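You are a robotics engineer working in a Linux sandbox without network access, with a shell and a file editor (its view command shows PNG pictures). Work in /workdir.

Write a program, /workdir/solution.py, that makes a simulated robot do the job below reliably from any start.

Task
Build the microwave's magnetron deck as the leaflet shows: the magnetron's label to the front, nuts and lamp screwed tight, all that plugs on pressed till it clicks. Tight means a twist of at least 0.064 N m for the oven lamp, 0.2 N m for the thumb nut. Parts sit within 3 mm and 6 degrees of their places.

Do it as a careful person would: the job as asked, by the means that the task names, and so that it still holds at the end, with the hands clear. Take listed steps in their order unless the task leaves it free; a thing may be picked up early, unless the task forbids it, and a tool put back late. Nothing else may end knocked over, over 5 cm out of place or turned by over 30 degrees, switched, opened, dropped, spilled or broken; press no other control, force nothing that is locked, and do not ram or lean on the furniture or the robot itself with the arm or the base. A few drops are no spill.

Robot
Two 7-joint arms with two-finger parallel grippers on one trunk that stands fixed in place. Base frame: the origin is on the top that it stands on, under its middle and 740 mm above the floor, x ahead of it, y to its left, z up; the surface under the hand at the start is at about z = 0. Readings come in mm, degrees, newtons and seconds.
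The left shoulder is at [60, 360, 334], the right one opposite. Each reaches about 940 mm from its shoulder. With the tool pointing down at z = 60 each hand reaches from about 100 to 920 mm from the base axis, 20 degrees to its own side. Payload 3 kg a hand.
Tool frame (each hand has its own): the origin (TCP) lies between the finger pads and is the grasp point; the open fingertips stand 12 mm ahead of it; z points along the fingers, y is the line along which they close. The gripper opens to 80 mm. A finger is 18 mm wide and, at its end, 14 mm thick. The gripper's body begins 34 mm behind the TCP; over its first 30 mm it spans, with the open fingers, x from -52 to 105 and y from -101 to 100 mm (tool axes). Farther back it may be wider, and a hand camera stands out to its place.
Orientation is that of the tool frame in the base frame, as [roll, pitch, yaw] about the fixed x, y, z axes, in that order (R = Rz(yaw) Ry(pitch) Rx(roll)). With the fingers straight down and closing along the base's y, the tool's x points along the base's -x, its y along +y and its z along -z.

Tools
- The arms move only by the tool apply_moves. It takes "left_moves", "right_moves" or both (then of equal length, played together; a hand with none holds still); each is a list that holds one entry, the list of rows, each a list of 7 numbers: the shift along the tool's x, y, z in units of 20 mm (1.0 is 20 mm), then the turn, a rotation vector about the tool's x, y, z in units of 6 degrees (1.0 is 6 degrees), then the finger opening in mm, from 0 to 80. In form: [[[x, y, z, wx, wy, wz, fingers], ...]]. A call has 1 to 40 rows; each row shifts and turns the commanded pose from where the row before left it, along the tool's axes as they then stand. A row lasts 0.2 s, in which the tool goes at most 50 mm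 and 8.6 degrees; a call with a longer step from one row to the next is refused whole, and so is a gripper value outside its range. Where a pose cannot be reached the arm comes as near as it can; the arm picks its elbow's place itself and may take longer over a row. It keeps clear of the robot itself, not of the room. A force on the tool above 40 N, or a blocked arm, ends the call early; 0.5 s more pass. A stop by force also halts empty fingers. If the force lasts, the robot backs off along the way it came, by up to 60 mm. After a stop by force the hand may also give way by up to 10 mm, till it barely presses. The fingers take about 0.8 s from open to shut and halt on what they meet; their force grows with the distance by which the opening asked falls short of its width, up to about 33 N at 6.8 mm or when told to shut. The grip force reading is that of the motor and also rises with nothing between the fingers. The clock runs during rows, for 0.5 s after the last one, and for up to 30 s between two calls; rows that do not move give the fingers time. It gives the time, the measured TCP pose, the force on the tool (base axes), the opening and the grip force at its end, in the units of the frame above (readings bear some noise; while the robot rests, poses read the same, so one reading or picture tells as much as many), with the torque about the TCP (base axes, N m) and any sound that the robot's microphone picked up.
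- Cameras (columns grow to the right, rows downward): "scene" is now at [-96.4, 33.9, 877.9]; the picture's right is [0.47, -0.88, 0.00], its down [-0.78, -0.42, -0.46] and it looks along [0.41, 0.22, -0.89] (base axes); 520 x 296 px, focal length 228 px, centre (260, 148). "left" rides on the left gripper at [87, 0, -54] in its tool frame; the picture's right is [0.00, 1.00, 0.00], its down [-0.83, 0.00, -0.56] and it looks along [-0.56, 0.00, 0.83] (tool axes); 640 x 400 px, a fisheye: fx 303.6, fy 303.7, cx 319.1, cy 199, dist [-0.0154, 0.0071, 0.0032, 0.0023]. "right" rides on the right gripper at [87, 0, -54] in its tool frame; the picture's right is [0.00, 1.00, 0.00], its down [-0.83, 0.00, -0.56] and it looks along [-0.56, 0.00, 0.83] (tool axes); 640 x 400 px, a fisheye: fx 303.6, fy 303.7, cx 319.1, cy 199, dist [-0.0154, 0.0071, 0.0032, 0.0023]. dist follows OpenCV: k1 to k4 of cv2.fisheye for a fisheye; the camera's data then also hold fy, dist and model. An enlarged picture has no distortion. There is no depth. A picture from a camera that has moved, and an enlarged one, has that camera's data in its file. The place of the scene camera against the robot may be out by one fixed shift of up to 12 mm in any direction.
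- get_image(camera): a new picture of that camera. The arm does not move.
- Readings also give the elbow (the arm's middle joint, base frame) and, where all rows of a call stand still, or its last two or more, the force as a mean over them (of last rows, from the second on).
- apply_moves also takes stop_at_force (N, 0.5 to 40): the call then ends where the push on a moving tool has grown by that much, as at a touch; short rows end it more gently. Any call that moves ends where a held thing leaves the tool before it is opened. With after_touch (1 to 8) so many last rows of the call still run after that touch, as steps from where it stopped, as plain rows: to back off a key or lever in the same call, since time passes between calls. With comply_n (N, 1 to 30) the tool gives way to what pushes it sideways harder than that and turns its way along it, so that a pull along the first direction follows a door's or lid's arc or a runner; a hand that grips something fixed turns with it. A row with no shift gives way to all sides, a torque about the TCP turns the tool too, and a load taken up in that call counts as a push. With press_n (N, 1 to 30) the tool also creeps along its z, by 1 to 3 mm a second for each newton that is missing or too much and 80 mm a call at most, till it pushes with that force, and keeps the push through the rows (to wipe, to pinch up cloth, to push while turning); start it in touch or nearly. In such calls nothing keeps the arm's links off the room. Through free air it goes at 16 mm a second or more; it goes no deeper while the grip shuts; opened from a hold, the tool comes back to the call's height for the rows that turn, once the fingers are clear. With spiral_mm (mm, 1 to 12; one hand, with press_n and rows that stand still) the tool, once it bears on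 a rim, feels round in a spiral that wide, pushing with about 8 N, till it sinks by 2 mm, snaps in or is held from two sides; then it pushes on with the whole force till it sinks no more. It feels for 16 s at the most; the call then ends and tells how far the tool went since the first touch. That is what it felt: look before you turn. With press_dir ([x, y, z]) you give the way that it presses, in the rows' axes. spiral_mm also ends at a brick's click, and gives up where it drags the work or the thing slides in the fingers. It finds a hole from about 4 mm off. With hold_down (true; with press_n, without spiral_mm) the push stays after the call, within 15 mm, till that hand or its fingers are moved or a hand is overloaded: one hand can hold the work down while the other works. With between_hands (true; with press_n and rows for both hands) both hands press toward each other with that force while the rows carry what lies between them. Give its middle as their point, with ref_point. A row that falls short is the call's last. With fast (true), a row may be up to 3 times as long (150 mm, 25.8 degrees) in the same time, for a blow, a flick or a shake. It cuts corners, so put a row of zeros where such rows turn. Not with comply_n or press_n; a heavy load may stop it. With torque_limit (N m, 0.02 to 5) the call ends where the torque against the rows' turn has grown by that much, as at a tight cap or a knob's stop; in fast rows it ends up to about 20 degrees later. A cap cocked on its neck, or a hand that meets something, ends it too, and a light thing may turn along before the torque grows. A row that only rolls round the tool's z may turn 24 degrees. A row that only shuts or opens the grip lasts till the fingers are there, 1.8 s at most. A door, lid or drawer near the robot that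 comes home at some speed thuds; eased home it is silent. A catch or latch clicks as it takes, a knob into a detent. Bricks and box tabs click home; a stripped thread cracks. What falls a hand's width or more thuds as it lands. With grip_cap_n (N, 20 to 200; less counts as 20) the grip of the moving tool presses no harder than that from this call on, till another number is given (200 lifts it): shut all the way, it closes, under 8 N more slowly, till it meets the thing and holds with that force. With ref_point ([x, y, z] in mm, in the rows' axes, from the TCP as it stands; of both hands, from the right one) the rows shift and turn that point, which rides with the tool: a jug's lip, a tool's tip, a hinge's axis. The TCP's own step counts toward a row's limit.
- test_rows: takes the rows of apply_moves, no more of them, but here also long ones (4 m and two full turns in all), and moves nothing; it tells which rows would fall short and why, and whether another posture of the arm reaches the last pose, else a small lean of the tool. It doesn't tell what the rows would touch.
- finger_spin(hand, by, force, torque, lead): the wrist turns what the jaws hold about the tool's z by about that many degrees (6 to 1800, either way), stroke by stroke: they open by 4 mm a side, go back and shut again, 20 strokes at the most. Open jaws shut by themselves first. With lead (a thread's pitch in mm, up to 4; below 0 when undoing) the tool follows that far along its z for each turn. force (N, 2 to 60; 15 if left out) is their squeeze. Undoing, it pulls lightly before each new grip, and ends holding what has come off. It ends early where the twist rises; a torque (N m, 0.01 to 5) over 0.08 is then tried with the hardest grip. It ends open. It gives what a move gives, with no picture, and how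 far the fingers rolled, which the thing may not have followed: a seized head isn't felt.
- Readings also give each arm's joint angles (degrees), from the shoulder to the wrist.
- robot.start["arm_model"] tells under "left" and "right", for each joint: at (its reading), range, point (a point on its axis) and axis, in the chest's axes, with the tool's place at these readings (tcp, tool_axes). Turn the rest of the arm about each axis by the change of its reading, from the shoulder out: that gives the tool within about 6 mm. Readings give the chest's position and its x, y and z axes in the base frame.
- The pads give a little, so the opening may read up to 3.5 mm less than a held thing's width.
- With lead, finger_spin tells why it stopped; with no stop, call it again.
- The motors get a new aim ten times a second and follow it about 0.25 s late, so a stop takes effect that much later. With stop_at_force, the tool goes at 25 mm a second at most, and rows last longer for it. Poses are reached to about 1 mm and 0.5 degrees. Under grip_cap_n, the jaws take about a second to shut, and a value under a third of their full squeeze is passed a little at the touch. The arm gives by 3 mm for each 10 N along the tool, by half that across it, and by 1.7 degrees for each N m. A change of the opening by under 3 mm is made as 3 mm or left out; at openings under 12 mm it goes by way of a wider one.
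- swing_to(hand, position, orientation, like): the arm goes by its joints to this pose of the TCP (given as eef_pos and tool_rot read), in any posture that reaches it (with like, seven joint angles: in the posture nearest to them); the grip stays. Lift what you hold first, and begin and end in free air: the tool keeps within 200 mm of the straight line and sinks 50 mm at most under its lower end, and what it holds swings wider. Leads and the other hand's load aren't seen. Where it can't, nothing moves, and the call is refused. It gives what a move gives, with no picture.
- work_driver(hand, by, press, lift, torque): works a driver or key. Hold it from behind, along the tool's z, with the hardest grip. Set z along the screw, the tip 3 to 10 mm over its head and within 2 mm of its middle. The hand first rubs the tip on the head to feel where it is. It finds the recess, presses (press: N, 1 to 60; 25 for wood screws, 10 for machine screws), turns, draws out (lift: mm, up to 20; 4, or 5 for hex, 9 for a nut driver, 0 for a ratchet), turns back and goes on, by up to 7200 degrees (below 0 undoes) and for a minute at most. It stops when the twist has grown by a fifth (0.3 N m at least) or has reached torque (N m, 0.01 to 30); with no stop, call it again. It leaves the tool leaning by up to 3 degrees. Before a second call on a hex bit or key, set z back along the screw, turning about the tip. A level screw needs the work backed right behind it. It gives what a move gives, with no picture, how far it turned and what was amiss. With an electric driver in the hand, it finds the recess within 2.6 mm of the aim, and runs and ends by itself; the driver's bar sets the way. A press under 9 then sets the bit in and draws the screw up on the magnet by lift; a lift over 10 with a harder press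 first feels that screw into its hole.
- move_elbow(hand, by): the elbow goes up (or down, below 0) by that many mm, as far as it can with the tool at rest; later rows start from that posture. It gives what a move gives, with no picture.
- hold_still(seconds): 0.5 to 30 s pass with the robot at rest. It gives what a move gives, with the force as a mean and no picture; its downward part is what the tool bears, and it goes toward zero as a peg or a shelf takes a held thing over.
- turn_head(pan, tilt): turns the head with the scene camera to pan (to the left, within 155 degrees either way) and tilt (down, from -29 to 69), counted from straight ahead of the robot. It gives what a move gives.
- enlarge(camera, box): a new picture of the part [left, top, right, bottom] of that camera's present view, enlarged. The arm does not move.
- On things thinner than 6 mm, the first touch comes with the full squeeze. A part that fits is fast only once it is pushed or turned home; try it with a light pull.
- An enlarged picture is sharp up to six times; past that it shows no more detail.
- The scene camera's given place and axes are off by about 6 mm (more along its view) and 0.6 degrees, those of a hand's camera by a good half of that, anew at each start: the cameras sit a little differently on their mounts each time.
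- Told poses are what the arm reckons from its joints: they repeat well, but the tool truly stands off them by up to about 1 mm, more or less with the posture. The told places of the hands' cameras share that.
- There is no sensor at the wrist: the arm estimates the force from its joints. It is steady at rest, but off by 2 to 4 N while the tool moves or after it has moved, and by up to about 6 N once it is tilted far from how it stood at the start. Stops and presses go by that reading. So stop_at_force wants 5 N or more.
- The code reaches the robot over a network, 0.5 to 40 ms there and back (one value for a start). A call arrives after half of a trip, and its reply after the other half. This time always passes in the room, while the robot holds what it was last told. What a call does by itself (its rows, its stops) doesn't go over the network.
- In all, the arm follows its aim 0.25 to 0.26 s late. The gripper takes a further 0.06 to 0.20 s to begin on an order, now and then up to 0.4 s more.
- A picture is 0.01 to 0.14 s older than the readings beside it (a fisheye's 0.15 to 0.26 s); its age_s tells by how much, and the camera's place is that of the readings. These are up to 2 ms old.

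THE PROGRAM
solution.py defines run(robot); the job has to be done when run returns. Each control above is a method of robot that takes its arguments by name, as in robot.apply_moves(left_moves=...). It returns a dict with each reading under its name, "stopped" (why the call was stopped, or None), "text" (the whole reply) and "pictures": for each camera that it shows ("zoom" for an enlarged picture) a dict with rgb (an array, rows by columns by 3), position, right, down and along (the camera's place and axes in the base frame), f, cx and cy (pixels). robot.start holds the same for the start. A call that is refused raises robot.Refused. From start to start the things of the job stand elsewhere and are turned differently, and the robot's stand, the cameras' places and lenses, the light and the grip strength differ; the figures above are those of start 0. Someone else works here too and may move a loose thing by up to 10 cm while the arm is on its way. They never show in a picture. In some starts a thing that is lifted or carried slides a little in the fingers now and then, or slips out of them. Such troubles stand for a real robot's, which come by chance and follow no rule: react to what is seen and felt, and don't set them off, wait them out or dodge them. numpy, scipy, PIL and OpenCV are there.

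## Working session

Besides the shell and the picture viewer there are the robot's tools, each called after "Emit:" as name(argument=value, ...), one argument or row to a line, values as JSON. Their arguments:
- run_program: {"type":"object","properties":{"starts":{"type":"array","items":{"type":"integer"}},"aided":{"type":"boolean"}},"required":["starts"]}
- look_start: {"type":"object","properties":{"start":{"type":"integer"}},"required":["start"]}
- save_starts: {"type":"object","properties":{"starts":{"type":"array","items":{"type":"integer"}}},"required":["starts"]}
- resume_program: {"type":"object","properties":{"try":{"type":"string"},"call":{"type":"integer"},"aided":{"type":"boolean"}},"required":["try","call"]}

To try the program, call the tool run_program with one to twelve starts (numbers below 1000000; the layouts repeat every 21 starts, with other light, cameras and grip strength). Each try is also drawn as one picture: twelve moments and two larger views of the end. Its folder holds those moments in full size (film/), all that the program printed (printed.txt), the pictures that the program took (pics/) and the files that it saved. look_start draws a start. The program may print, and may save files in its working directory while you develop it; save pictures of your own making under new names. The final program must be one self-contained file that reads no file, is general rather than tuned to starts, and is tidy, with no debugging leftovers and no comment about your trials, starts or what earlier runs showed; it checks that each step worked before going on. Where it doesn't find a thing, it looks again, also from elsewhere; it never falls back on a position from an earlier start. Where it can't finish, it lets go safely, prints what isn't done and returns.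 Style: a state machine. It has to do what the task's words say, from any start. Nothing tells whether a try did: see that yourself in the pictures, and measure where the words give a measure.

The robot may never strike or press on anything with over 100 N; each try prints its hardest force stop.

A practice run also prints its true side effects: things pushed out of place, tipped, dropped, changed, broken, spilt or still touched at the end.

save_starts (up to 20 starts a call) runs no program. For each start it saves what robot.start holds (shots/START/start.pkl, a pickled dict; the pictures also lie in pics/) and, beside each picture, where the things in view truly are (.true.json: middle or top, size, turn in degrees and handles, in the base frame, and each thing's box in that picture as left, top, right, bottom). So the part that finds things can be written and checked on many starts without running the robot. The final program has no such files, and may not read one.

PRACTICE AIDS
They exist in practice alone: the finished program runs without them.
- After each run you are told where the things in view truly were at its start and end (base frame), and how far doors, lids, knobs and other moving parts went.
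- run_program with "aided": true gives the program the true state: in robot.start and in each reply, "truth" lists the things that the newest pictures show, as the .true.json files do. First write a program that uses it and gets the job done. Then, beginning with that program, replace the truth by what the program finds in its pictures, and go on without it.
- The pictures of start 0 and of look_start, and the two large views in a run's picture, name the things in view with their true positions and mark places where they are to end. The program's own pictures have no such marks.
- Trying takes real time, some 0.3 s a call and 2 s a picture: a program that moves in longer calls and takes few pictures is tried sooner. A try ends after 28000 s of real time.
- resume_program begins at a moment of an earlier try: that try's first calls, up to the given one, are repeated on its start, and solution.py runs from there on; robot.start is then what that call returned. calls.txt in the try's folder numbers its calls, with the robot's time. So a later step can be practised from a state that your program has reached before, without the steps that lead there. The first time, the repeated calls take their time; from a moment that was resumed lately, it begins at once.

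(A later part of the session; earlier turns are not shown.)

```bash
cd /workdir/dev; cat src/d_arm.py src/e_body.py
```

```text
# ---------------------------------------------------------------------------
# The arms: kinematics and bulk
# ---------------------------------------------------------------------------

UPPER_ARM, ELBOW, FOREARM, WRIST, REACH = 316.0, 82.5, 384.0, 88.0, 207.0
LINKS = ((0, 0, 0), (0, -90, 0), (0, 90, UPPER_ARM), (ELBOW, 90, 0), (-ELBOW, -90, FOREARM), (0, 90, 0),
         (WRIST, 90, REACH))
JOINT_ZEROS = np.array([0, 0, 0, 0, 0, 180.0, 0])
JOINT_SENSES = {'left': np.array([-1, 1, -1, -1, -1, -1, -1]), 'right': np.array([1, 1, 1, -1, 1, -1, 1])}
HALF_TURN = np.diag([-1.0, -1.0, 1.0])
TWISTS = {degrees: turn(X, degrees)[:3, :3] for degrees in (-90, 0, 90)}

# Balls that cover the arm: link (-1 is the foot, 6 the tool), middle in that link's frame, radius.
ARM_BALLS = np.array([
    (-1, -85, 0, -290, 80), (-1, -5, 45, -310, 62), (-1, -5, -45, -310, 62), (-1, 0, 0, -250, 74),
    (0, 0, 0, -170, 64), (0, 0, -35, -85, 66), (0, 0, -65, 0, 68), (1, 0, 0, 0, 62), (1, 0, 0, 65, 68),
    (1, 0, -80, 45, 76), (2, 0, 0, -165, 68), (2, 0, 0, -95, 62), (2, 45, 35, -40, 62),
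    (3, 0, 0, -52, 64), (3, 0, 0, 52, 64), (3, -50, 45, 30, 62), (4, 0, 0, -275, 62), (4, 0, 15, -215, 60),
    (4, 0, 62, -160, 42), (4, 0, 85, -110, 38), (4, 0, 88, -55, 44), (4, 0, 72, 0, 58),
    (5, 0, 0, -5, 54), (5, 88, 28, 0, 56), (5, 88, -25, 0, 54), (6, 0, 0, -128, 52), (6, 55, 0, -125, 38),
    (6, -55, 0, -125, 38), (6, 95, 0, -64, 28), (6, 55, 0, -82, 26), (6, -38, 0, -60, 28),
    *[(6, 0, y, z, 32) for y in (-80, -40, 0, 40, 80) for z in (-55, -86)],
    *[(6, 0, y, -8, 23) for y in (-48, -24, 0, 24, 48)]], float)
FOOT, TRUNK, FOREARM_BALLS, OUTER_ARM, HAND_BALLS = slice(0, 5), slice(0, 13), slice(16, 20), slice(19, None), slice(28, None)


def about_z(radians):
    cosine, sine = np.cos(radians), np.sin(radians)
    axes = np.zeros(np.shape(radians) + (3, 3))
    axes[..., 0, 0], axes[..., 0, 1], axes[..., 1, 0], axes[..., 1, 1], axes[..., 2, 2] = cosine, -sine, sine, cosine, 1
    return axes


class Arm:
    """Joint angles are in degrees, as the robot reads them."""

    def __init__(self, side, limits):
        self.shoulder = np.array([60.0, 360.0 if side == 'left' else -360.0, 334.0])
        self.senses = JOINT_SENSES[side]
        self.low, self.high = np.array(limits, float).T
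        self.shunned = []

    def links(self, joints):
        """Origins and axes of the foot and the seven links; the last is the tool."""
        joints = np.radians(np.asarray(joints, float) * self.senses + JOINT_ZEROS)
        origins = [np.broadcast_to(self.shoulder, joints.shape[:-1] + (3,))]
        axes = [np.broadcast_to(np.eye(3), joints.shape[:-1] + (3, 3))]
        for index, (sideways, degrees, along) in enumerate(LINKS):
            turned = axes[-1] @ TWISTS[degrees] @ about_z(joints[..., index])
            origins.append(origins[-1] + axes[-1][..., 0] * sideways + turned[..., 2] * along)
            axes.append(turned)
        axes[-1] = axes[-1] @ HALF_TURN
        return np.stack(origins, -2), np.stack(axes, -3)

    def tool(self, joints):
        origins, axes = self.links(joints)
        return frame(origins[-1], axes[-1])

    def balls(self, joints, table=ARM_BALLS):
        """Middles and radii of the balls that cover the arm."""
        origins, axes = self.links(joints)
        link = table[:, 0].astype(int) + 1
        centres = origins[..., link, :] + (axes[..., link, :, :] @ table[:, 1:4, None])[..., 0]
        return np.concatenate([centres, np.broadcast_to(table[:, 4:], centres.shape[:-1] + (1,))], -1)

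    def postures(self, pose, step=3.0):
        """The joint angles that reach the pose, for the last joint in steps over its range."""
        last = np.radians(np.arange(self.low[6], self.high[6], step) * self.senses[6])
        sixth_axes = pose[:3, :3] @ HALF_TURN @ about_z(-last) @ TWISTS[-90]
        wrist = pose[:3, 3] - self.shoulder - REACH * pose[:3, 2] - WRIST * sixth_axes[..., 0]
        upper, lower = np.hypot(UPPER_ARM, ELBOW), np.hypot(FOREARM, ELBOW)
        found = []
        with np.errstate(invalid='ignore'):
            fourth = (np.arccos((upper ** 2 + lower ** 2 - (wrist ** 2).sum(-1)) / (2 * upper * lower))
                      + np.arctan2(UPPER_ARM, ELBOW) + np.arctan2(FOREARM, ELBOW) - 2 * np.pi)
            across = ELBOW - ELBOW * np.cos(fourth) - UPPER_ARM * np.sin(fourth)
            along = ELBOW * np.sin(fourth) - UPPER_ARM * np.cos(fourth) - FOREARM
            back = -np.einsum('nji,nj->ni', sixth_axes, wrist)
            lean = np.arcsin(back[:, 2] / across)
            for fifth in (lean, np.pi - lean):
                sixth = np.arctan2(along, across * np.cos(fifth)) - np.arctan2(back[:, 1], back[:, 0])
                outer = TWISTS[90] @ about_z(fourth) @ TWISTS[-90] @ about_z(fifth) @ TWISTS[90] @ about_z(sixth)
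                inner = sixth_axes @ outer.swapaxes(1, 2)
                for sign in BOTH:
                    found.append(np.column_stack([np.arctan2(sign * inner[:, 1, 2], sign * inner[:, 0, 2]),
                                                  sign * np.arccos(np.clip(inner[:, 2, 2], -1, 1)),
                                                  np.arctan2(sign * inner[:, 2, 1], -sign * inner[:, 2, 0]),
                                                  fourth, fifth, sixth, last]))
            middle = (self.low + self.high) / 2
            joints = ((np.degrees(np.vstack(found)) - JOINT_ZEROS) * self.senses - middle + 180) % 360 - 180 + middle
            return joints[self.margin(joints) > 3]

    def margin(self, joints):
        return np.minimum(joints - self.low, self.high - joints).min(-1)

    def strain(self, joints):
        """How awkward a posture is: near a joint's end, stretched out, wrung, or like one that was not reached."""
        room = np.minimum(joints - self.low, self.high - joints)
        return (4 * np.exp(-room / 7).sum(-1) + 4 * np.exp((28 - joints[..., 3]) / 10)
                + ((joints[..., [0, 2, 4]] / [110, 130, 90]) ** 2).sum(-1)
                + sum(6 * np.exp(-((joints - posture) ** 2).sum(-1) / 40 ** 2) for posture in self.shunned))

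    def nearest(self, pose, joints):
        """The posture for this pose that follows on from `joints`, or None."""
        found = self.postures(pose, 1.5)
        if not len(found):
            return None
        return found[np.argmin(((found - joints) ** 2).sum(1) + 30 * self.strain(found))]


CAMERA = frame((87, 0, -54), np.column_stack([Y, np.cross(unit((-0.5612, 0, 0.8277)), Y), unit((-0.5612, 0, 0.8277))]))
TIP = 12.25


@cache
def gripper_boxes(opening):
    """Low and high corners of the boxes that make up the gripper, in the tool's frame."""
    boxes = [((-21, -102, -107), (21, 102, -34)), ((-53, -17, -80), (-20, 17, -42)), ((74, -14, -81), (112, 14, -46)),
             ((20, -10, -100), (80, 10, -64)), ((-88, -50, -160), (88, 50, -107))]
    for half, inner, outer, back, front in ((6.4, 0, 14.4, 0, TIP), (8.8, 0, 14.4, -5.5, 9.8), (9.3, 8.4, 19, -11, -5.5),
                                            (10, 11, 22.6, -17, -11), (10.5, 12.5, 26, -34, -17)):
        boxes += [((-half, opening / 2 + inner, back), (half, opening / 2 + outer, front)),
                  ((-half, -opening / 2 - outer, back), (half, -opening / 2 - inner, front))]
    return np.array(boxes, float)


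@cache
def gripper_corners(opening):
    boxes = gripper_boxes(opening)
    return np.where(list(itertools.product((False, True), repeat=3)), boxes[:, :1], boxes[:, 1:]).reshape(-1, 3)


@cache
def fingers_at(opening):
    solids = []
    outline = [(x * side, z) for side in BOTH for x, z in ((8.8, -5.5), (8.8, 9.3), (6.3, 11.8))]
    for side in BOTH:
        for colour, inner, outer in (('black', 0, 9.5), ('metal', 9.5, 14.35)):
            solids.append(Solid([(x, side * (opening / 2 + y), z) for x, z in outline for y in (inner, outer)], colour))
        sections = ((8.8, 8.4, 16, -5.5), (10.5, 18.5, 26, -23), (10.5, 12.5, 26, -34))
        solids.append(Solid([(x * k, side * (opening / 2 + y), z) for x, *ys, z in sections for y in ys for k in BOTH],
                            weight=0))
    return Kind('fingers', Shape(solids + [box(40, 202, (-105, -34), weight=0)], 0.7))


# ---------------------------------------------------------------------------
# What stands in the way
# ---------------------------------------------------------------------------

def box_distance(offsets):
    """Signed distance from a box, given how far a point lies outside its sides along each axis."""
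    outside = np.maximum(offsets, 0)
    return np.sqrt(np.einsum('...k,...k', outside, outside)) + np.minimum(offsets.max(-1), 0)


class Room:
    """The things as rough boxes, and the other arm, against which a whole arm with its load is checked."""

    def __init__(self, things, arm, other, load=None):
        self.arm, self.other = arm, other
        self.table = ARM_BALLS if load is None else np.vstack([ARM_BALLS, [(6, *point, 6) for point in load]])
        self.radii = self.table[:, 4]
        blocks = [(thing.pose @ pose, half) for thing in things for pose, half in thing.kind.shape.blocks]
        self.axes = np.hstack([pose[:3, :3] for pose, _ in blocks]).astype(np.float32)
        self.centres = np.concatenate([pose[:3, 3] @ pose[:3, :3] for pose, _ in blocks]).astype(np.float32)
        self.halves = np.concatenate([half for _, half in blocks]).astype(np.float32)

    def clearance(self, joints, with_hand=True):
        """The least room around the arm, for each posture."""
        centres = self.arm.balls(np.atleast_2d(joints), self.table)[..., :3]

        def between(part, others, radii):
            own = centres[:, part]
            squares = (own ** 2).sum(-1)[..., None] + (others ** 2).sum(-1)[..., None, :] - 2 * own @ others.swapaxes(-1, -2)
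            return (np.sqrt(np.maximum(squares, 0)) - self.radii[part, None] - radii).min((1, 2))

        moving = slice(TRUNK.stop - 3, None if with_hand else HAND_BALLS.start - 3)
        offsets = np.abs(centres[:, moving].astype(np.float32) @ self.axes - self.centres) - self.halves
        things = box_distance(offsets.reshape(*offsets.shape[:2], -1, 3)).min(-1)
        return np.min([(np.minimum(things, centres[:, moving, 2]) - self.radii[moving]).min(1),
                       between(slice(FOOT.stop, None), self.other[:, :3], self.other[:, 3]) - 10,
                       between(OUTER_ARM, centres[:, TRUNK], self.radii[TRUNK]) + 10,
                       between(HAND_BALLS, centres[:, FOREARM_BALLS], self.radii[FOREARM_BALLS]) + 20], axis=0)

    def passes(self, start, end, margin):
        """Whether the straight way between two postures keeps the margin, or what its ends have of it."""
        count = 3 + int((np.abs(end - start) @ [8, 8, 6, 6, 3, 3, 1.5]) / 25)
        room = self.clearance(np.linspace(start, end, count))
        steps = np.arange(count)
        return bool((room >= np.minimum(margin, np.minimum(room[0] + 2 * steps, room[-1] + 2 * steps[::-1])) - 1).all())

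    def route(self, start, end, margin, random):
        """Postures by way of which the arm gets from start to end, or None."""
        if self.passes(start, end, margin):
            return [end]
        raised = np.array([0, -25, 0, 130, 0, 75, 0])
        for spread in (20, 45, 70):
            stops = start + (end - start) * random.uniform(-0.1, 1.1, (400, 1))
            stops += (raised - stops) * [0, 1, 1, 1, 1, 1, 0] * random.uniform(0, spread / 60, (400, 1))
            stops += random.normal(0, spread, (400, 7)) * random.uniform(0.1, 0.8, (400, 1))
            stops = stops[self.arm.margin(stops) > 6]
            stops = np.vstack([start, end, stops[self.clearance(stops) > margin + 5][:120]])
            lengths = np.linalg.norm((stops[:, None] - stops) * [1.5, 1.5, 1.2, 1.2, 0.8, 0.8, 0.4], axis=2) + 15
            lengths[0, 1] = lengths[1, 0] = np.inf
            proven = set()
            for _ in range(250):
                before = dijkstra(lengths, indices=1, return_predecessors=True)[1]
                if before[0] < 0:
                    break
                way = [0]
                while way[-1] != 1:
                    way.append(before[way[-1]])
                for a, b in itertools.pairwise(way):
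                    if (a, b) not in proven and not self.passes(stops[a], stops[b], margin):
                        lengths[a, b] = lengths[b, a] = np.inf
                        break
                    proven.add((a, b))
                else:
                    return list(stops[way[1:]])
        return None


class Spot:
    """The things around one place in their true shapes, against which the gripper is checked."""

    def __init__(self, things, centre):
        points, planes = [np.zeros((1, 3))], [np.array([[0, 0, 1.0, 0]])]
        for thing in things:
            shape, local = thing.kind.shape, move(inv(thing.pose), centre)
            near = [s for s in shape.solids if s.distance(local) < 260]
            planes += [solid.planes @ inv(thing.pose) for solid in near]
            if near:
                points.append(move(thing.pose, shape.wires[np.linalg.norm(shape.wires - local, axis=1) < 260]))
        self.points = np.vstack(points).astype(np.float32)
        self.planes = np.vstack(planes).astype(np.float32)
        self.firsts = np.cumsum([0] + [len(p) for p in planes[:-1]])

    def distance(self, points):
        heights = points.astype(np.float32) @ self.planes[:, :3].T + self.planes[:, 3]
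        return np.maximum.reduceat(heights, self.firsts, axis=1).min(1)

    def clearance(self, pose, opening, cap=12.0):
        """The room around the fingers, and around the rest of the gripper."""
        boxes = gripper_boxes(opening)
        room = np.minimum(self.distance(move(pose, gripper_corners(opening))).reshape(len(boxes), -1).min(1), cap)
        if room.min() > 0:
            local = move(inv(pose).astype(np.float32), self.points)
            for group in (slice(0, 5), slice(5, None)):
                low, high = boxes[group, 0], boxes[group, 1]
                near = local[((local > low.min(0) - cap) & (local < high.max(0) + cap)).all(1)][:, None]
                room[group] = np.minimum(room[group], box_distance(np.maximum(low - near, near - high)).min(0, initial=cap))
        return room[5:].min(), room[:5].min()


# ---------------------------------------------------------------------------
# Moving and looking
# ---------------------------------------------------------------------------

DOWN = turn(Y, 180)
WIDE = 80.0
MARGIN = 18.0
PARKED = np.array([0.0, -35, -70, 115, -30, 80, 19])
AIM = CAMERA @ turn(X, 8)


class Setback(Exception):
    """A step did not go as planned."""


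def cheapest(options, rate, least=0.0):
    """The result with the lowest cost. Options are (first cost, option); `rate` gives (further cost, result) or None."""
    best = None
    for cost, option in sorted(options, key=lambda entry: entry[0]):
        if best and cost + least >= best[0]:
            break
        rated = rate(option)
        if rated and (best is None or cost + rated[0] < best[0]):
            best = (cost + rated[0], rated[1])
    return best


class Hand:
    def __init__(self, side, start):
        self.side = side
        self.arm = Arm(side, start['arm_model'][side]['range'])
        self.lens = {key: start['pictures'][side][key] for key in ('f', 'cx', 'cy')}
        self.correction = np.eye(4)
        self.mat = None
        self.asked = WIDE
        self.load = self.hold = None
        self.trail = []
        self.read(start)

    def read(self, reply):
        turned = Rotation.from_euler('xyz', reply[self.side + '_tool_rot'], degrees=True)
        self.pose = frame(reply[self.side + '_eef_pos'], turned.as_matrix())
        self.joints = np.array(reply[self.side + '_joint angles'], float)
        self.opening = float(reply[self.side + '_opening'])
        self.force = np.array(reply[self.side + '_force'], float)
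        self.torque = np.array(reply[self.side + '_torque'], float)
        if self.load:
            self.load.pose = self.pose @ self.hold


class Body:
    """The robot, and the things that it knows of."""

    def __init__(self, robot):
        self.robot = robot
        self.hands = [Hand(side, robot.start) for side in ('left', 'right')]
        self.active = self.hands[0]
        self.things = []
        self.heard = []
        self.random = np.random.default_rng(0)

    def call(self, control, **arguments):
        try:
            reply = getattr(self.robot, control)(**arguments)
        except self.robot.Refused as refusal:
            raise Setback(f'{control} was refused: {refusal}') from None
        if 'left_eef_pos' in reply:
            for hand in self.hands:
                hand.read(reply)
        return reply

    def known(self, kind):
        return [thing for thing in self.things if thing.kind is kind]

    def on_table(self, points, border=0.0):
        """Which points lie over the table. The leaflet stands in its middle, at the back."""
        x, y, _ = np.moveaxis(move(inv(self.known(LEAFLET)[0].pose), points), -1, 0)
        return (np.abs(x) < 750 - border) & (y < np.where(np.abs(x) < 210, 10, 205) - border / 2) & (points[..., 0] > border - 110)

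    def other(self, hand):
        return self.hands[hand is self.hands[0]]

    def room(self, hand, load=None, hold=None):
        """What the hand has to keep clear of once the other is parked."""
        if load is None:
            load, hold = hand.load, hand.hold
        other = self.other(hand)
        return Room([thing for thing in self.things if thing is not load], hand.arm, other.arm.balls(PARKED),
                    None if load is None else move(hold, load.kind.shape.outline))

    def travel(self, hand, goal):
        """Parks the other arm, and takes this one through free air to the posture."""
        other = self.other(hand)
        for each in self.hands:
            self.back_out(each)
        if np.abs(other.joints - PARKED).max() > 10:
            room = self.room(other)
            room.other = hand.arm.balls(hand.joints)
            self.swing(other, PARKED, room)
        self.active = hand
        self.swing(hand, goal, self.room(hand))

    def swing(self, hand, goal, room):
        """Where the robot declines a swing close to itself, the tool is led along the same way."""
        way = room.route(hand.joints, goal, MARGIN, self.random)
        if way is None:
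            hand.arm.shunned.append(goal)
            raise Setback('there is no free way for the arm')
        for start, end in zip([hand.joints, *way], way):
            count = int(np.ceil((np.abs(end - start) / [50, 50, 50, 50, 70, 70, 130]).max()))
            for joints in np.linspace(start, end, count + 1)[1:]:
                pose = hand.arm.tool(joints)
                turned = Rotation.from_matrix(pose[:3, :3]).as_euler('xyz', degrees=True)
                try:
                    reply = self.call('swing_to', hand=hand.side, position=pose[:3, 3].tolist(),
                                      orientation=turned.tolist(), like=joints.tolist())
                except Setback:
                    reply = self.glide(hand, *map(hand.arm.tool, np.linspace(hand.joints, joints, 9)[1:]), step=20)
                if reply['stopped'] or gap(hand.pose, pose)[0] > 12:
                    hand.arm.shunned.append(goal)
                    raise Setback(f'the arm did not get there: {reply["stopped"]}')

    def glide(self, hand, *poses, step=30.0, degrees=7.0, **options):
        """Takes the tool straight from pose to pose, by at most `step` and `degrees` a row."""
        rows, here = [], hand.pose
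        for pose in poses:
            distance, turned = gap(here, pose)
            count = max(1, int(np.ceil(max(distance / step, turned / degrees))))
            for a, b in itertools.pairwise(blend(here, pose, k / count) for k in range(count + 1)):
                change = inv(a) @ b
                rows.append([*(change[:3, 3] / 20).tolist(), *(rotvec(change) / 6).tolist(), float(hand.asked)])
            here = pose
        for first in range(0, len(rows), 40):
            reply = self.call('apply_moves', **{hand.side + '_moves': [rows[first:first + 40]]}, **options)
            if reply['stopped']:
                break
        return reply

    def feel(self, hand, *poses):
        """Glides slowly in among the things, through what should be free air, and notes the way back."""
        for pose in poses:
            hand.trail.append(hand.pose)
            if self.glide(hand, pose, step=5, degrees=2, stop_at_force=10)['stopped']:
                raise Setback('the hand met something')

    def back_out(self, hand):
        """Goes back to free air by the way the hand came."""
        trail, hand.trail = hand.trail[::-1], []
        if trail and self.glide(hand, *trail, step=10, degrees=4)['stopped']:
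            raise Setback('the hand was stopped on its way out')

    def stay(self, hand, rows, **options):
        return self.call('apply_moves', **{hand.side + '_moves': [[[0.0] * 6 + [float(hand.asked)]] * rows]}, **options)

    def open_to(self, hand, opening, **options):
        hand.asked = opening
        return self.stay(hand, 2, **options)

    def picture(self, hand, points, border=0.15, slop=0.6):
        """An enlarged picture of the points by the hand's camera."""
        self.call('hold_still', seconds=0.5)
        local = move(inv(hand.pose @ CAMERA @ hand.correction), points)
        off_axis = np.arctan2(np.linalg.norm(local[:, :2], axis=1), local[:, 2])[:, None]
        pixels = unit(local[:, :2]) * off_axis * hand.lens['f'] + [hand.lens['cx'], hand.lens['cy']]
        low, high = np.clip([pixels.min(0), pixels.max(0)], 0, [640, 400])
        half = int(np.clip((high - low).max() * (0.5 + border), 55, 165))
        column, row = np.clip((low + high) / 2, half, [640 - half, 400 - half]).astype(int).tolist()
        reply = self.call('enlarge', camera=hand.side, box=[column - half, row - half, column + half, row + half])
        view = View(reply['pictures']['zoom'], hand)
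        view.slop = slop
        view.cover = [Thing(fingers_at(round(hand.opening, 1)), hand.pose)]
        if hand.load:
            view.cover.append(Thing(hand.load.kind, hand.load.pose))
        other = self.other(hand)
        view.balls = np.vstack([hand.arm.balls(hand.joints)[:OUTER_ARM.start], other.arm.balls(other.joints)])
        return view

    def look(self, points, distance, rate_direction, hands=None, border=0.15):
        """Takes a camera to where it sees the points best, and returns its picture.

        rate_direction gives the cost of looking from a direction (from the points to the eye).
        """
        target = (points.min(0) + points.max(0)) / 2
        sights, rooms = {}, {hand: self.room(hand) for hand in hands or self.hands}
        options = []
        for index, direction in enumerate(DIRECTIONS):
            first = rate_direction(direction)
            for farther, roll in itertools.product((1.0, 1.4), range(0, 360, 30)):
                pose = frame(target + direction * distance * farther) @ align(Z, -direction) @ turn(Z, roll) @ inv(AIM)
                for hand in rooms:
                    outward = unit((pose[:3, 3] - hand.arm.shoulder) * [1, 1, 0])
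                    awkward = 2 * (1 + pose[2, 2]) + 0.4 * (1 + pose[:3, 0] @ outward) + 0.8 * (hand is not self.active)
                    options.append((first + awkward + 3 * (farther - 1), (hand, pose, (index, farther))))

        def rate(option):
            hand, pose, key = option
            eye = move(pose, CAMERA[:3, 3])
            if key not in sights:
                sights[key] = in_sight(eye, points, [thing for thing in self.things if thing.kind is not UNKNOWN])
            postures = hand.arm.postures(pose, 5)
            costs = hand.arm.strain(postures) + np.abs(postures - hand.joints).mean(1) / 50
            for k in np.argsort(costs)[:5:2]:
                if rooms[hand].clearance(postures[k])[0] > MARGIN + 12:
                    balls = np.vstack([hand.arm.balls(postures[k])[:OUTER_ARM.start], rooms[hand].other])
                    seen = sights[key] & in_sight(eye, points, (), balls)
                    return costs[k] + 10 * (1 - seen.mean()), (hand, postures[k])
            return None

        best = cheapest(options, rate, 2.0)
        if best is None:
            raise Setback('no place to look from')
        hand, joints = best[1]
        self.travel(hand, joints)
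        if hand.asked != WIDE and not hand.load:
            self.open_to(hand, WIDE)
        return self.picture(hand, points, border)
```

```bash
cd /workdir/dev; cat src/f_plan.py src/g_steps.py
```

```text
# ---------------------------------------------------------------------------
# Choosing how to hold a thing
# ---------------------------------------------------------------------------

LEANS = (0, 8, 16, 24, 32, 39, 45, 51, 58, 68, 80, 90, 105, 120, 135)
DEPTHS = (2, 5, 8, 11, 14, 17)
PAD = np.array(list(itertools.product(np.linspace(-8, 8, 9), [0], np.linspace(-5, 12, 18))))


@dataclass(eq=False)
class Grip:
    """`tool` is the tool's pose in the thing's frame."""
    tool: np.ndarray
    width: float
    lean: float


@dataclass(eq=False)
class Stance:
    """How a hand gets at a thing: from the posture `joints` in free air, along `way` to the tool's last pose.

    `at` is the thing's pose there, in that one of its like-looking turns to which the grip refers.
    """
    hand: Hand
    joints: np.ndarray
    way: list
    opening: float
    at: np.ndarray


@cache
def grips_of(kind):
    """(cost, grip) for each way to hold a thing of this kind."""
    grips, signs = [], BOTH if kind.fold == 1 else (1,)
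    for (middle, axis, width, cost), sign, depth in itertools.product(kind.grips, signs, DEPTHS):
        upright = frame(middle, np.column_stack([np.cross(sign * axis, -Z), sign * axis, -Z]))
        for lean in {side * degrees for degrees in LEANS for side in BOTH}:
            tool = upright @ turn(Y, lean) @ shift(z=-depth)
            covered = kind.shape.distance(move(tool, PAD + Y * (width / 2 - 1)), 2) < 0
            spare = min(kind.shape.distance(move(tool, PAD * 1.12 + Y * side * (width / 2 + 3)), 3).min() for side in BOTH)
            if spare > 0.6 and (covered.mean() > 0.2 or depth <= 11):
                grips.append((cost + (depth / 8) ** 2 + abs(lean) / 25, Grip(tool, width, lean)))
    return grips


class Site:
    """A thing in one pose, and the ways in which the hands can get at it there.

    `rise` is how far the thing must go straight up to come free; `slant` is the sine by which the pads may lean.
    """

    def __init__(self, body, thing, pose, rise, slant=0.1):
        self.body, self.kind, self.rise, self.slant = body, thing.kind, rise, slant
        if self.kind.fold == ROUND:
            pose = level(pose, self.kind.axis)
        self.poses = pose @ self.kind.turns
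        self.others = [other for other in body.things if other is not thing]
        self.here = Thing(self.kind, pose)
        self.spot = Spot(self.others + [self.here], self.here.middle)
        self.around = Spot(self.others, self.here.middle)
        self.stance = cache(self.stance)
        self.clear_turns = cache(self.clear_turns)

    def clear_turns(self, grip):
        """The thing's turns in which the gripper is about level, points down, and has no corner in anything."""
        tools = self.poses @ grip.tool
        turns = np.flatnonzero((tools[:, 2, 2] < -0.1) & (np.abs(tools[:, 2, 1]) < self.slant))
        corners = gripper_corners(grip.width)[:40:2] @ tools[turns, :3, :3].swapaxes(1, 2) + tools[turns, None, :3, 3]
        return turns[self.spot.distance(corners.reshape(-1, 3)).reshape(-1, 20).min(1) > 0] if len(turns) else turns

    def options(self, grip, hand):
        """(first cost, pose of the thing) for each turn in which this hand may be able to apply the grip."""
        poses = self.poses[self.clear_turns(grip)]
        tools = poses @ grip.tool
        wrists = np.linalg.norm(tools[:, :3, 3] - tools[:, :3, 2] * REACH - hand.arm.shoulder, axis=1)
        outward = unit((self.here.middle - hand.arm.shoulder) * [1, 1, 0])
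        costs = 2 * (1 + tools[:, 2, 2]) + 12 * tools[:, 2, 1] ** 2 + 0.2 * (1 + tools[:, :3, 0] @ outward)
        return [(cost, pose) for cost, pose, wrist in zip(costs, poses, wrists) if 120 < wrist < 805]

    def tightness(self, pose, opening, width):
        """The cost of the gripper's being close to things, or None if it touches them."""
        fingers, rest = self.spot.clearance(pose, opening)
        if fingers < 0.6 or rest < 2.5:
            return None
        fingers = min(fingers, self.around.clearance(pose, width)[0])
        return None if fingers < 0.6 else 1.5 * np.exp((0.6 - fingers) / 1.5) + 3 * np.exp((2.5 - rest) / 3)

    def stance(self, grip, hand):
        """The best (cost, stance) for this grip and hand, or None."""
        other = self.body.other(hand)
        load = move(inv(grip.tool), self.kind.shape.outline)
        room = cache(lambda: Room(self.others + [self.here], hand.arm, other.arm.balls(PARKED), load))

        def rate(at):
            pose = at @ grip.tool
            for extra, spare in ((0, 14), (0.8, 9), (2, 5)):
                opening = min(WIDE, grip.width + spare)
                tight = self.tightness(pose, opening, grip.width)
                if tight is None:
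                    continue
                postures = hand.arm.postures(pose, 4)
                costs = hand.arm.strain(postures) + np.abs(postures - hand.joints).mean(1) / 120
                for k in np.argsort(costs)[:7:3]:
                    if room().clearance(postures[k], with_hand=False)[0] > 8:
                        found = self.way_out(pose, opening, load, postures[k], room())
                        if found:
                            return extra + tight + costs[k] + found[0], Stance(hand, *found[1:], opening, at)
                return None
            return None

        return cheapest(self.options(grip, hand), rate, 1.5)

    def way_out(self, pose, opening, load, joints, room):
        """Cost, posture in free air, and the way from there to the pose; or None."""
        free = frame(unit(Z - pose[2, 1] * pose[:3, 1]) * self.rise) @ pose
        if any(min(self.spot.clearance(blend(pose, free, share), opening)) < 0.6 for share in (0.3, 0.6, 1)):
            return None
        backward = unit(-pose[:3, 2] * [1, 1, 0] - 0.01 * X)
        for aside in (0 * X, 60 * backward, -45 * X, 120 * backward, 60 * Y, -60 * Y):
            corner, posture = frame(aside) @ free, joints
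            tops = [shift(z=height) @ corner for height in range(30, 200, 30)]
            for pose_on in [blend(free, corner, 0.5), corner][:2 * int(aside.any())] + tops:
                if min(*self.spot.clearance(pose_on, opening), self.around.distance(move(pose_on, load)).min()) < 2:
                    break
                before, posture = posture, room.arm.nearest(pose_on, posture)
                if posture is None or np.abs(posture - before).max() > 40:
                    break
                if pose_on[2, 3] > corner[2, 3] + 1 and room.clearance(posture)[0] > MARGIN - 4:
                    return (np.linalg.norm(aside) / 40 + 0.5 * room.arm.strain(posture), posture,
                            [pose_on, *[corner][:int(aside.any())], free, pose])
        return None


def level(pose, axis):
    """A round thing's pose, turned about its axis till one of its other axes is level."""
    along = pose[:3, :3] @ axis
    sideways = unit(np.cross(Z if abs(along[2]) < 0.999 else X, along))
    return frame(pose[:3, 3], np.column_stack([along, sideways, np.cross(along, sideways)] if axis is X
                                              else [np.cross(sideways, along), sideways, along]))


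def best_grip(sites, hands, penalty=lambda grip, hand: 0):
    """The cheapest (cost, (grip, stances)) with which one hand can hold the thing at all of the sites, or None."""
    options = []
    for (cost, grip), hand in itertools.product(grips_of(sites[0].kind), hands):
        firsts = [min((first for first, _ in site.options(grip, hand)), default=None) for site in sites]
        if None not in firsts:
            options.append((cost + sum(firsts) + penalty(grip, hand), (grip, hand, sum(firsts))))

    def rate(option):
        grip, hand, counted = option
        found = []
        for site in sites:
            found.append(site.stance(grip, hand))
            if not found[-1]:
                return None
        return sum(cost for cost, _ in found) - counted, (grip, [stance for _, stance in found])

    return cheapest(options, rate, 2.5 * len(sites))


def free_places(body, thing, count=8):
    """Places on the table with much room around them, and far apart."""
    places = np.array(list(itertools.product(range(130, 620, 20), range(-800, 801, 20), [0.0])))
    room = np.min([box_distance(np.abs(move(inv(other.pose @ pose), places + [0, 0, 8])) - half)
                   for other in body.things if other is not thing for pose, half in other.kind.shape.blocks], axis=0)
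    reaches = np.sort([np.linalg.norm((places - hand.arm.shoulder)[:, :2], axis=1) for hand in body.hands], axis=0)
    room -= thing.kind.shape.radius
    worth = np.where((room > 8) & body.on_table(places, 120), np.minimum(room, 110) + 50 * (reaches[1] < 680), -np.inf)
    worth -= np.maximum(np.abs(reaches[0] - 450) - 100, 0) / 3 + np.linalg.norm(places - thing.middle, axis=1) / 20
    chosen = []
    while len(chosen) < count and np.isfinite(worth.max()):
        chosen.append(places[worth.argmax()])
        worth[np.linalg.norm(places - chosen[-1], axis=1) < 110] = -np.inf
    return chosen


def stopover(body, thing, source, goal):
    """A grip, and its stances, by which to lay the thing down where it can be taken up again as the goal wants it.

    If there is no such place, the thing is laid on another side, from which there may be.
    """
    kind = thing.kind
    downs = sorted(kind.downs, key=lambda down: angle(kind.nearest(kind.resting(down), thing.pose)[2, :3], thing.pose[2, :3]))
    downs = [down for down in downs if kind.stands(down)]
    places, plans, others = free_places(body, thing), [], []
    for place, yaw in itertools.product(places, body.random.permutation(np.arange(0, 360, 45))):
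        for down in downs[:2]:
            if yaw >= kind.period(down):
                continue
            site = Site(body, thing, frame(place) @ turn(Z, yaw) @ kind.resting(down), 15)
            onward = best_grip([goal, site], body.hands)
            there = (onward or not others and down is not downs[0]) and best_grip([source, site], body.hands)
            if there:
                (plans if onward else others).append((there[0] + (onward[0] if onward else 0), there[1]))
        if len(plans) >= 3:
            break
    return min(plans or others, key=lambda plan: plan[0], default=None)


# ---------------------------------------------------------------------------
# The leaflet's steps
# ---------------------------------------------------------------------------

@dataclass(eq=False)
class Step:
    """A part goes on its base at `seat` (in the base's frame); they first meet with the part `entry` mm higher.

    press: the push in N that makes it click home.  twist: the torque in N m to which it is screwed.
    """
    kind: Kind
    base: Kind
    seat: np.ndarray
    entry: float
    press: float = 0.0
    twist: float = 0.0
    start: float = 0.0
    part: Thing = None
    done: bool = False


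def leaflet_steps():
    return [*[Step(GROMMET, DECK, shift(65, 68 * side, 12), 32) for side in BOTH],
            Step(GASKET, DECK, shift(-110, 0, 36), 3.2),
            Step(MAGNETRON, DECK, shift(-110, 0, 40.3), 20),
            Step(MOTOR, DECK, shift(65, 0, 24), 20),
            *[Step(NUT, DECK, shift(-110, 75 * side, 43.3), 15.3, twist=0.2, start=10) for side in BOTH],
            *[Step(NUT, DECK, shift(65, 68 * side, 27.8), 16.2, twist=0.2, start=10) for side in BOTH],
            Step(LID, MAGNETRON, shift(-16, 0, 77), 8, press=20),
            Step(CUTOUT, MAGNETRON, shift(30, 0, 55), 6, press=20),
            Step(DUCT, DECK, shift(-18, 0, 12), 15, press=20),
            Step(WHEEL, MOTOR, shift(0, 0, 39.8), 14, press=20),
            Step(RELAY, DECK, shift(165, -5, 24), 8, press=20),
            Step(FUSE, DECK, shift(165, -66, 21.4), 9, press=20),
            Step(CAPACITOR, DECK, shift(165, 60, 12), 22, press=20),
            Step(BOOT, CAPACITOR, shift(0, 0, 79.4), 10, press=20),
            Step(LAMP, DECK, shift(-190, -50, 14), 18, twist=0.064)]
```

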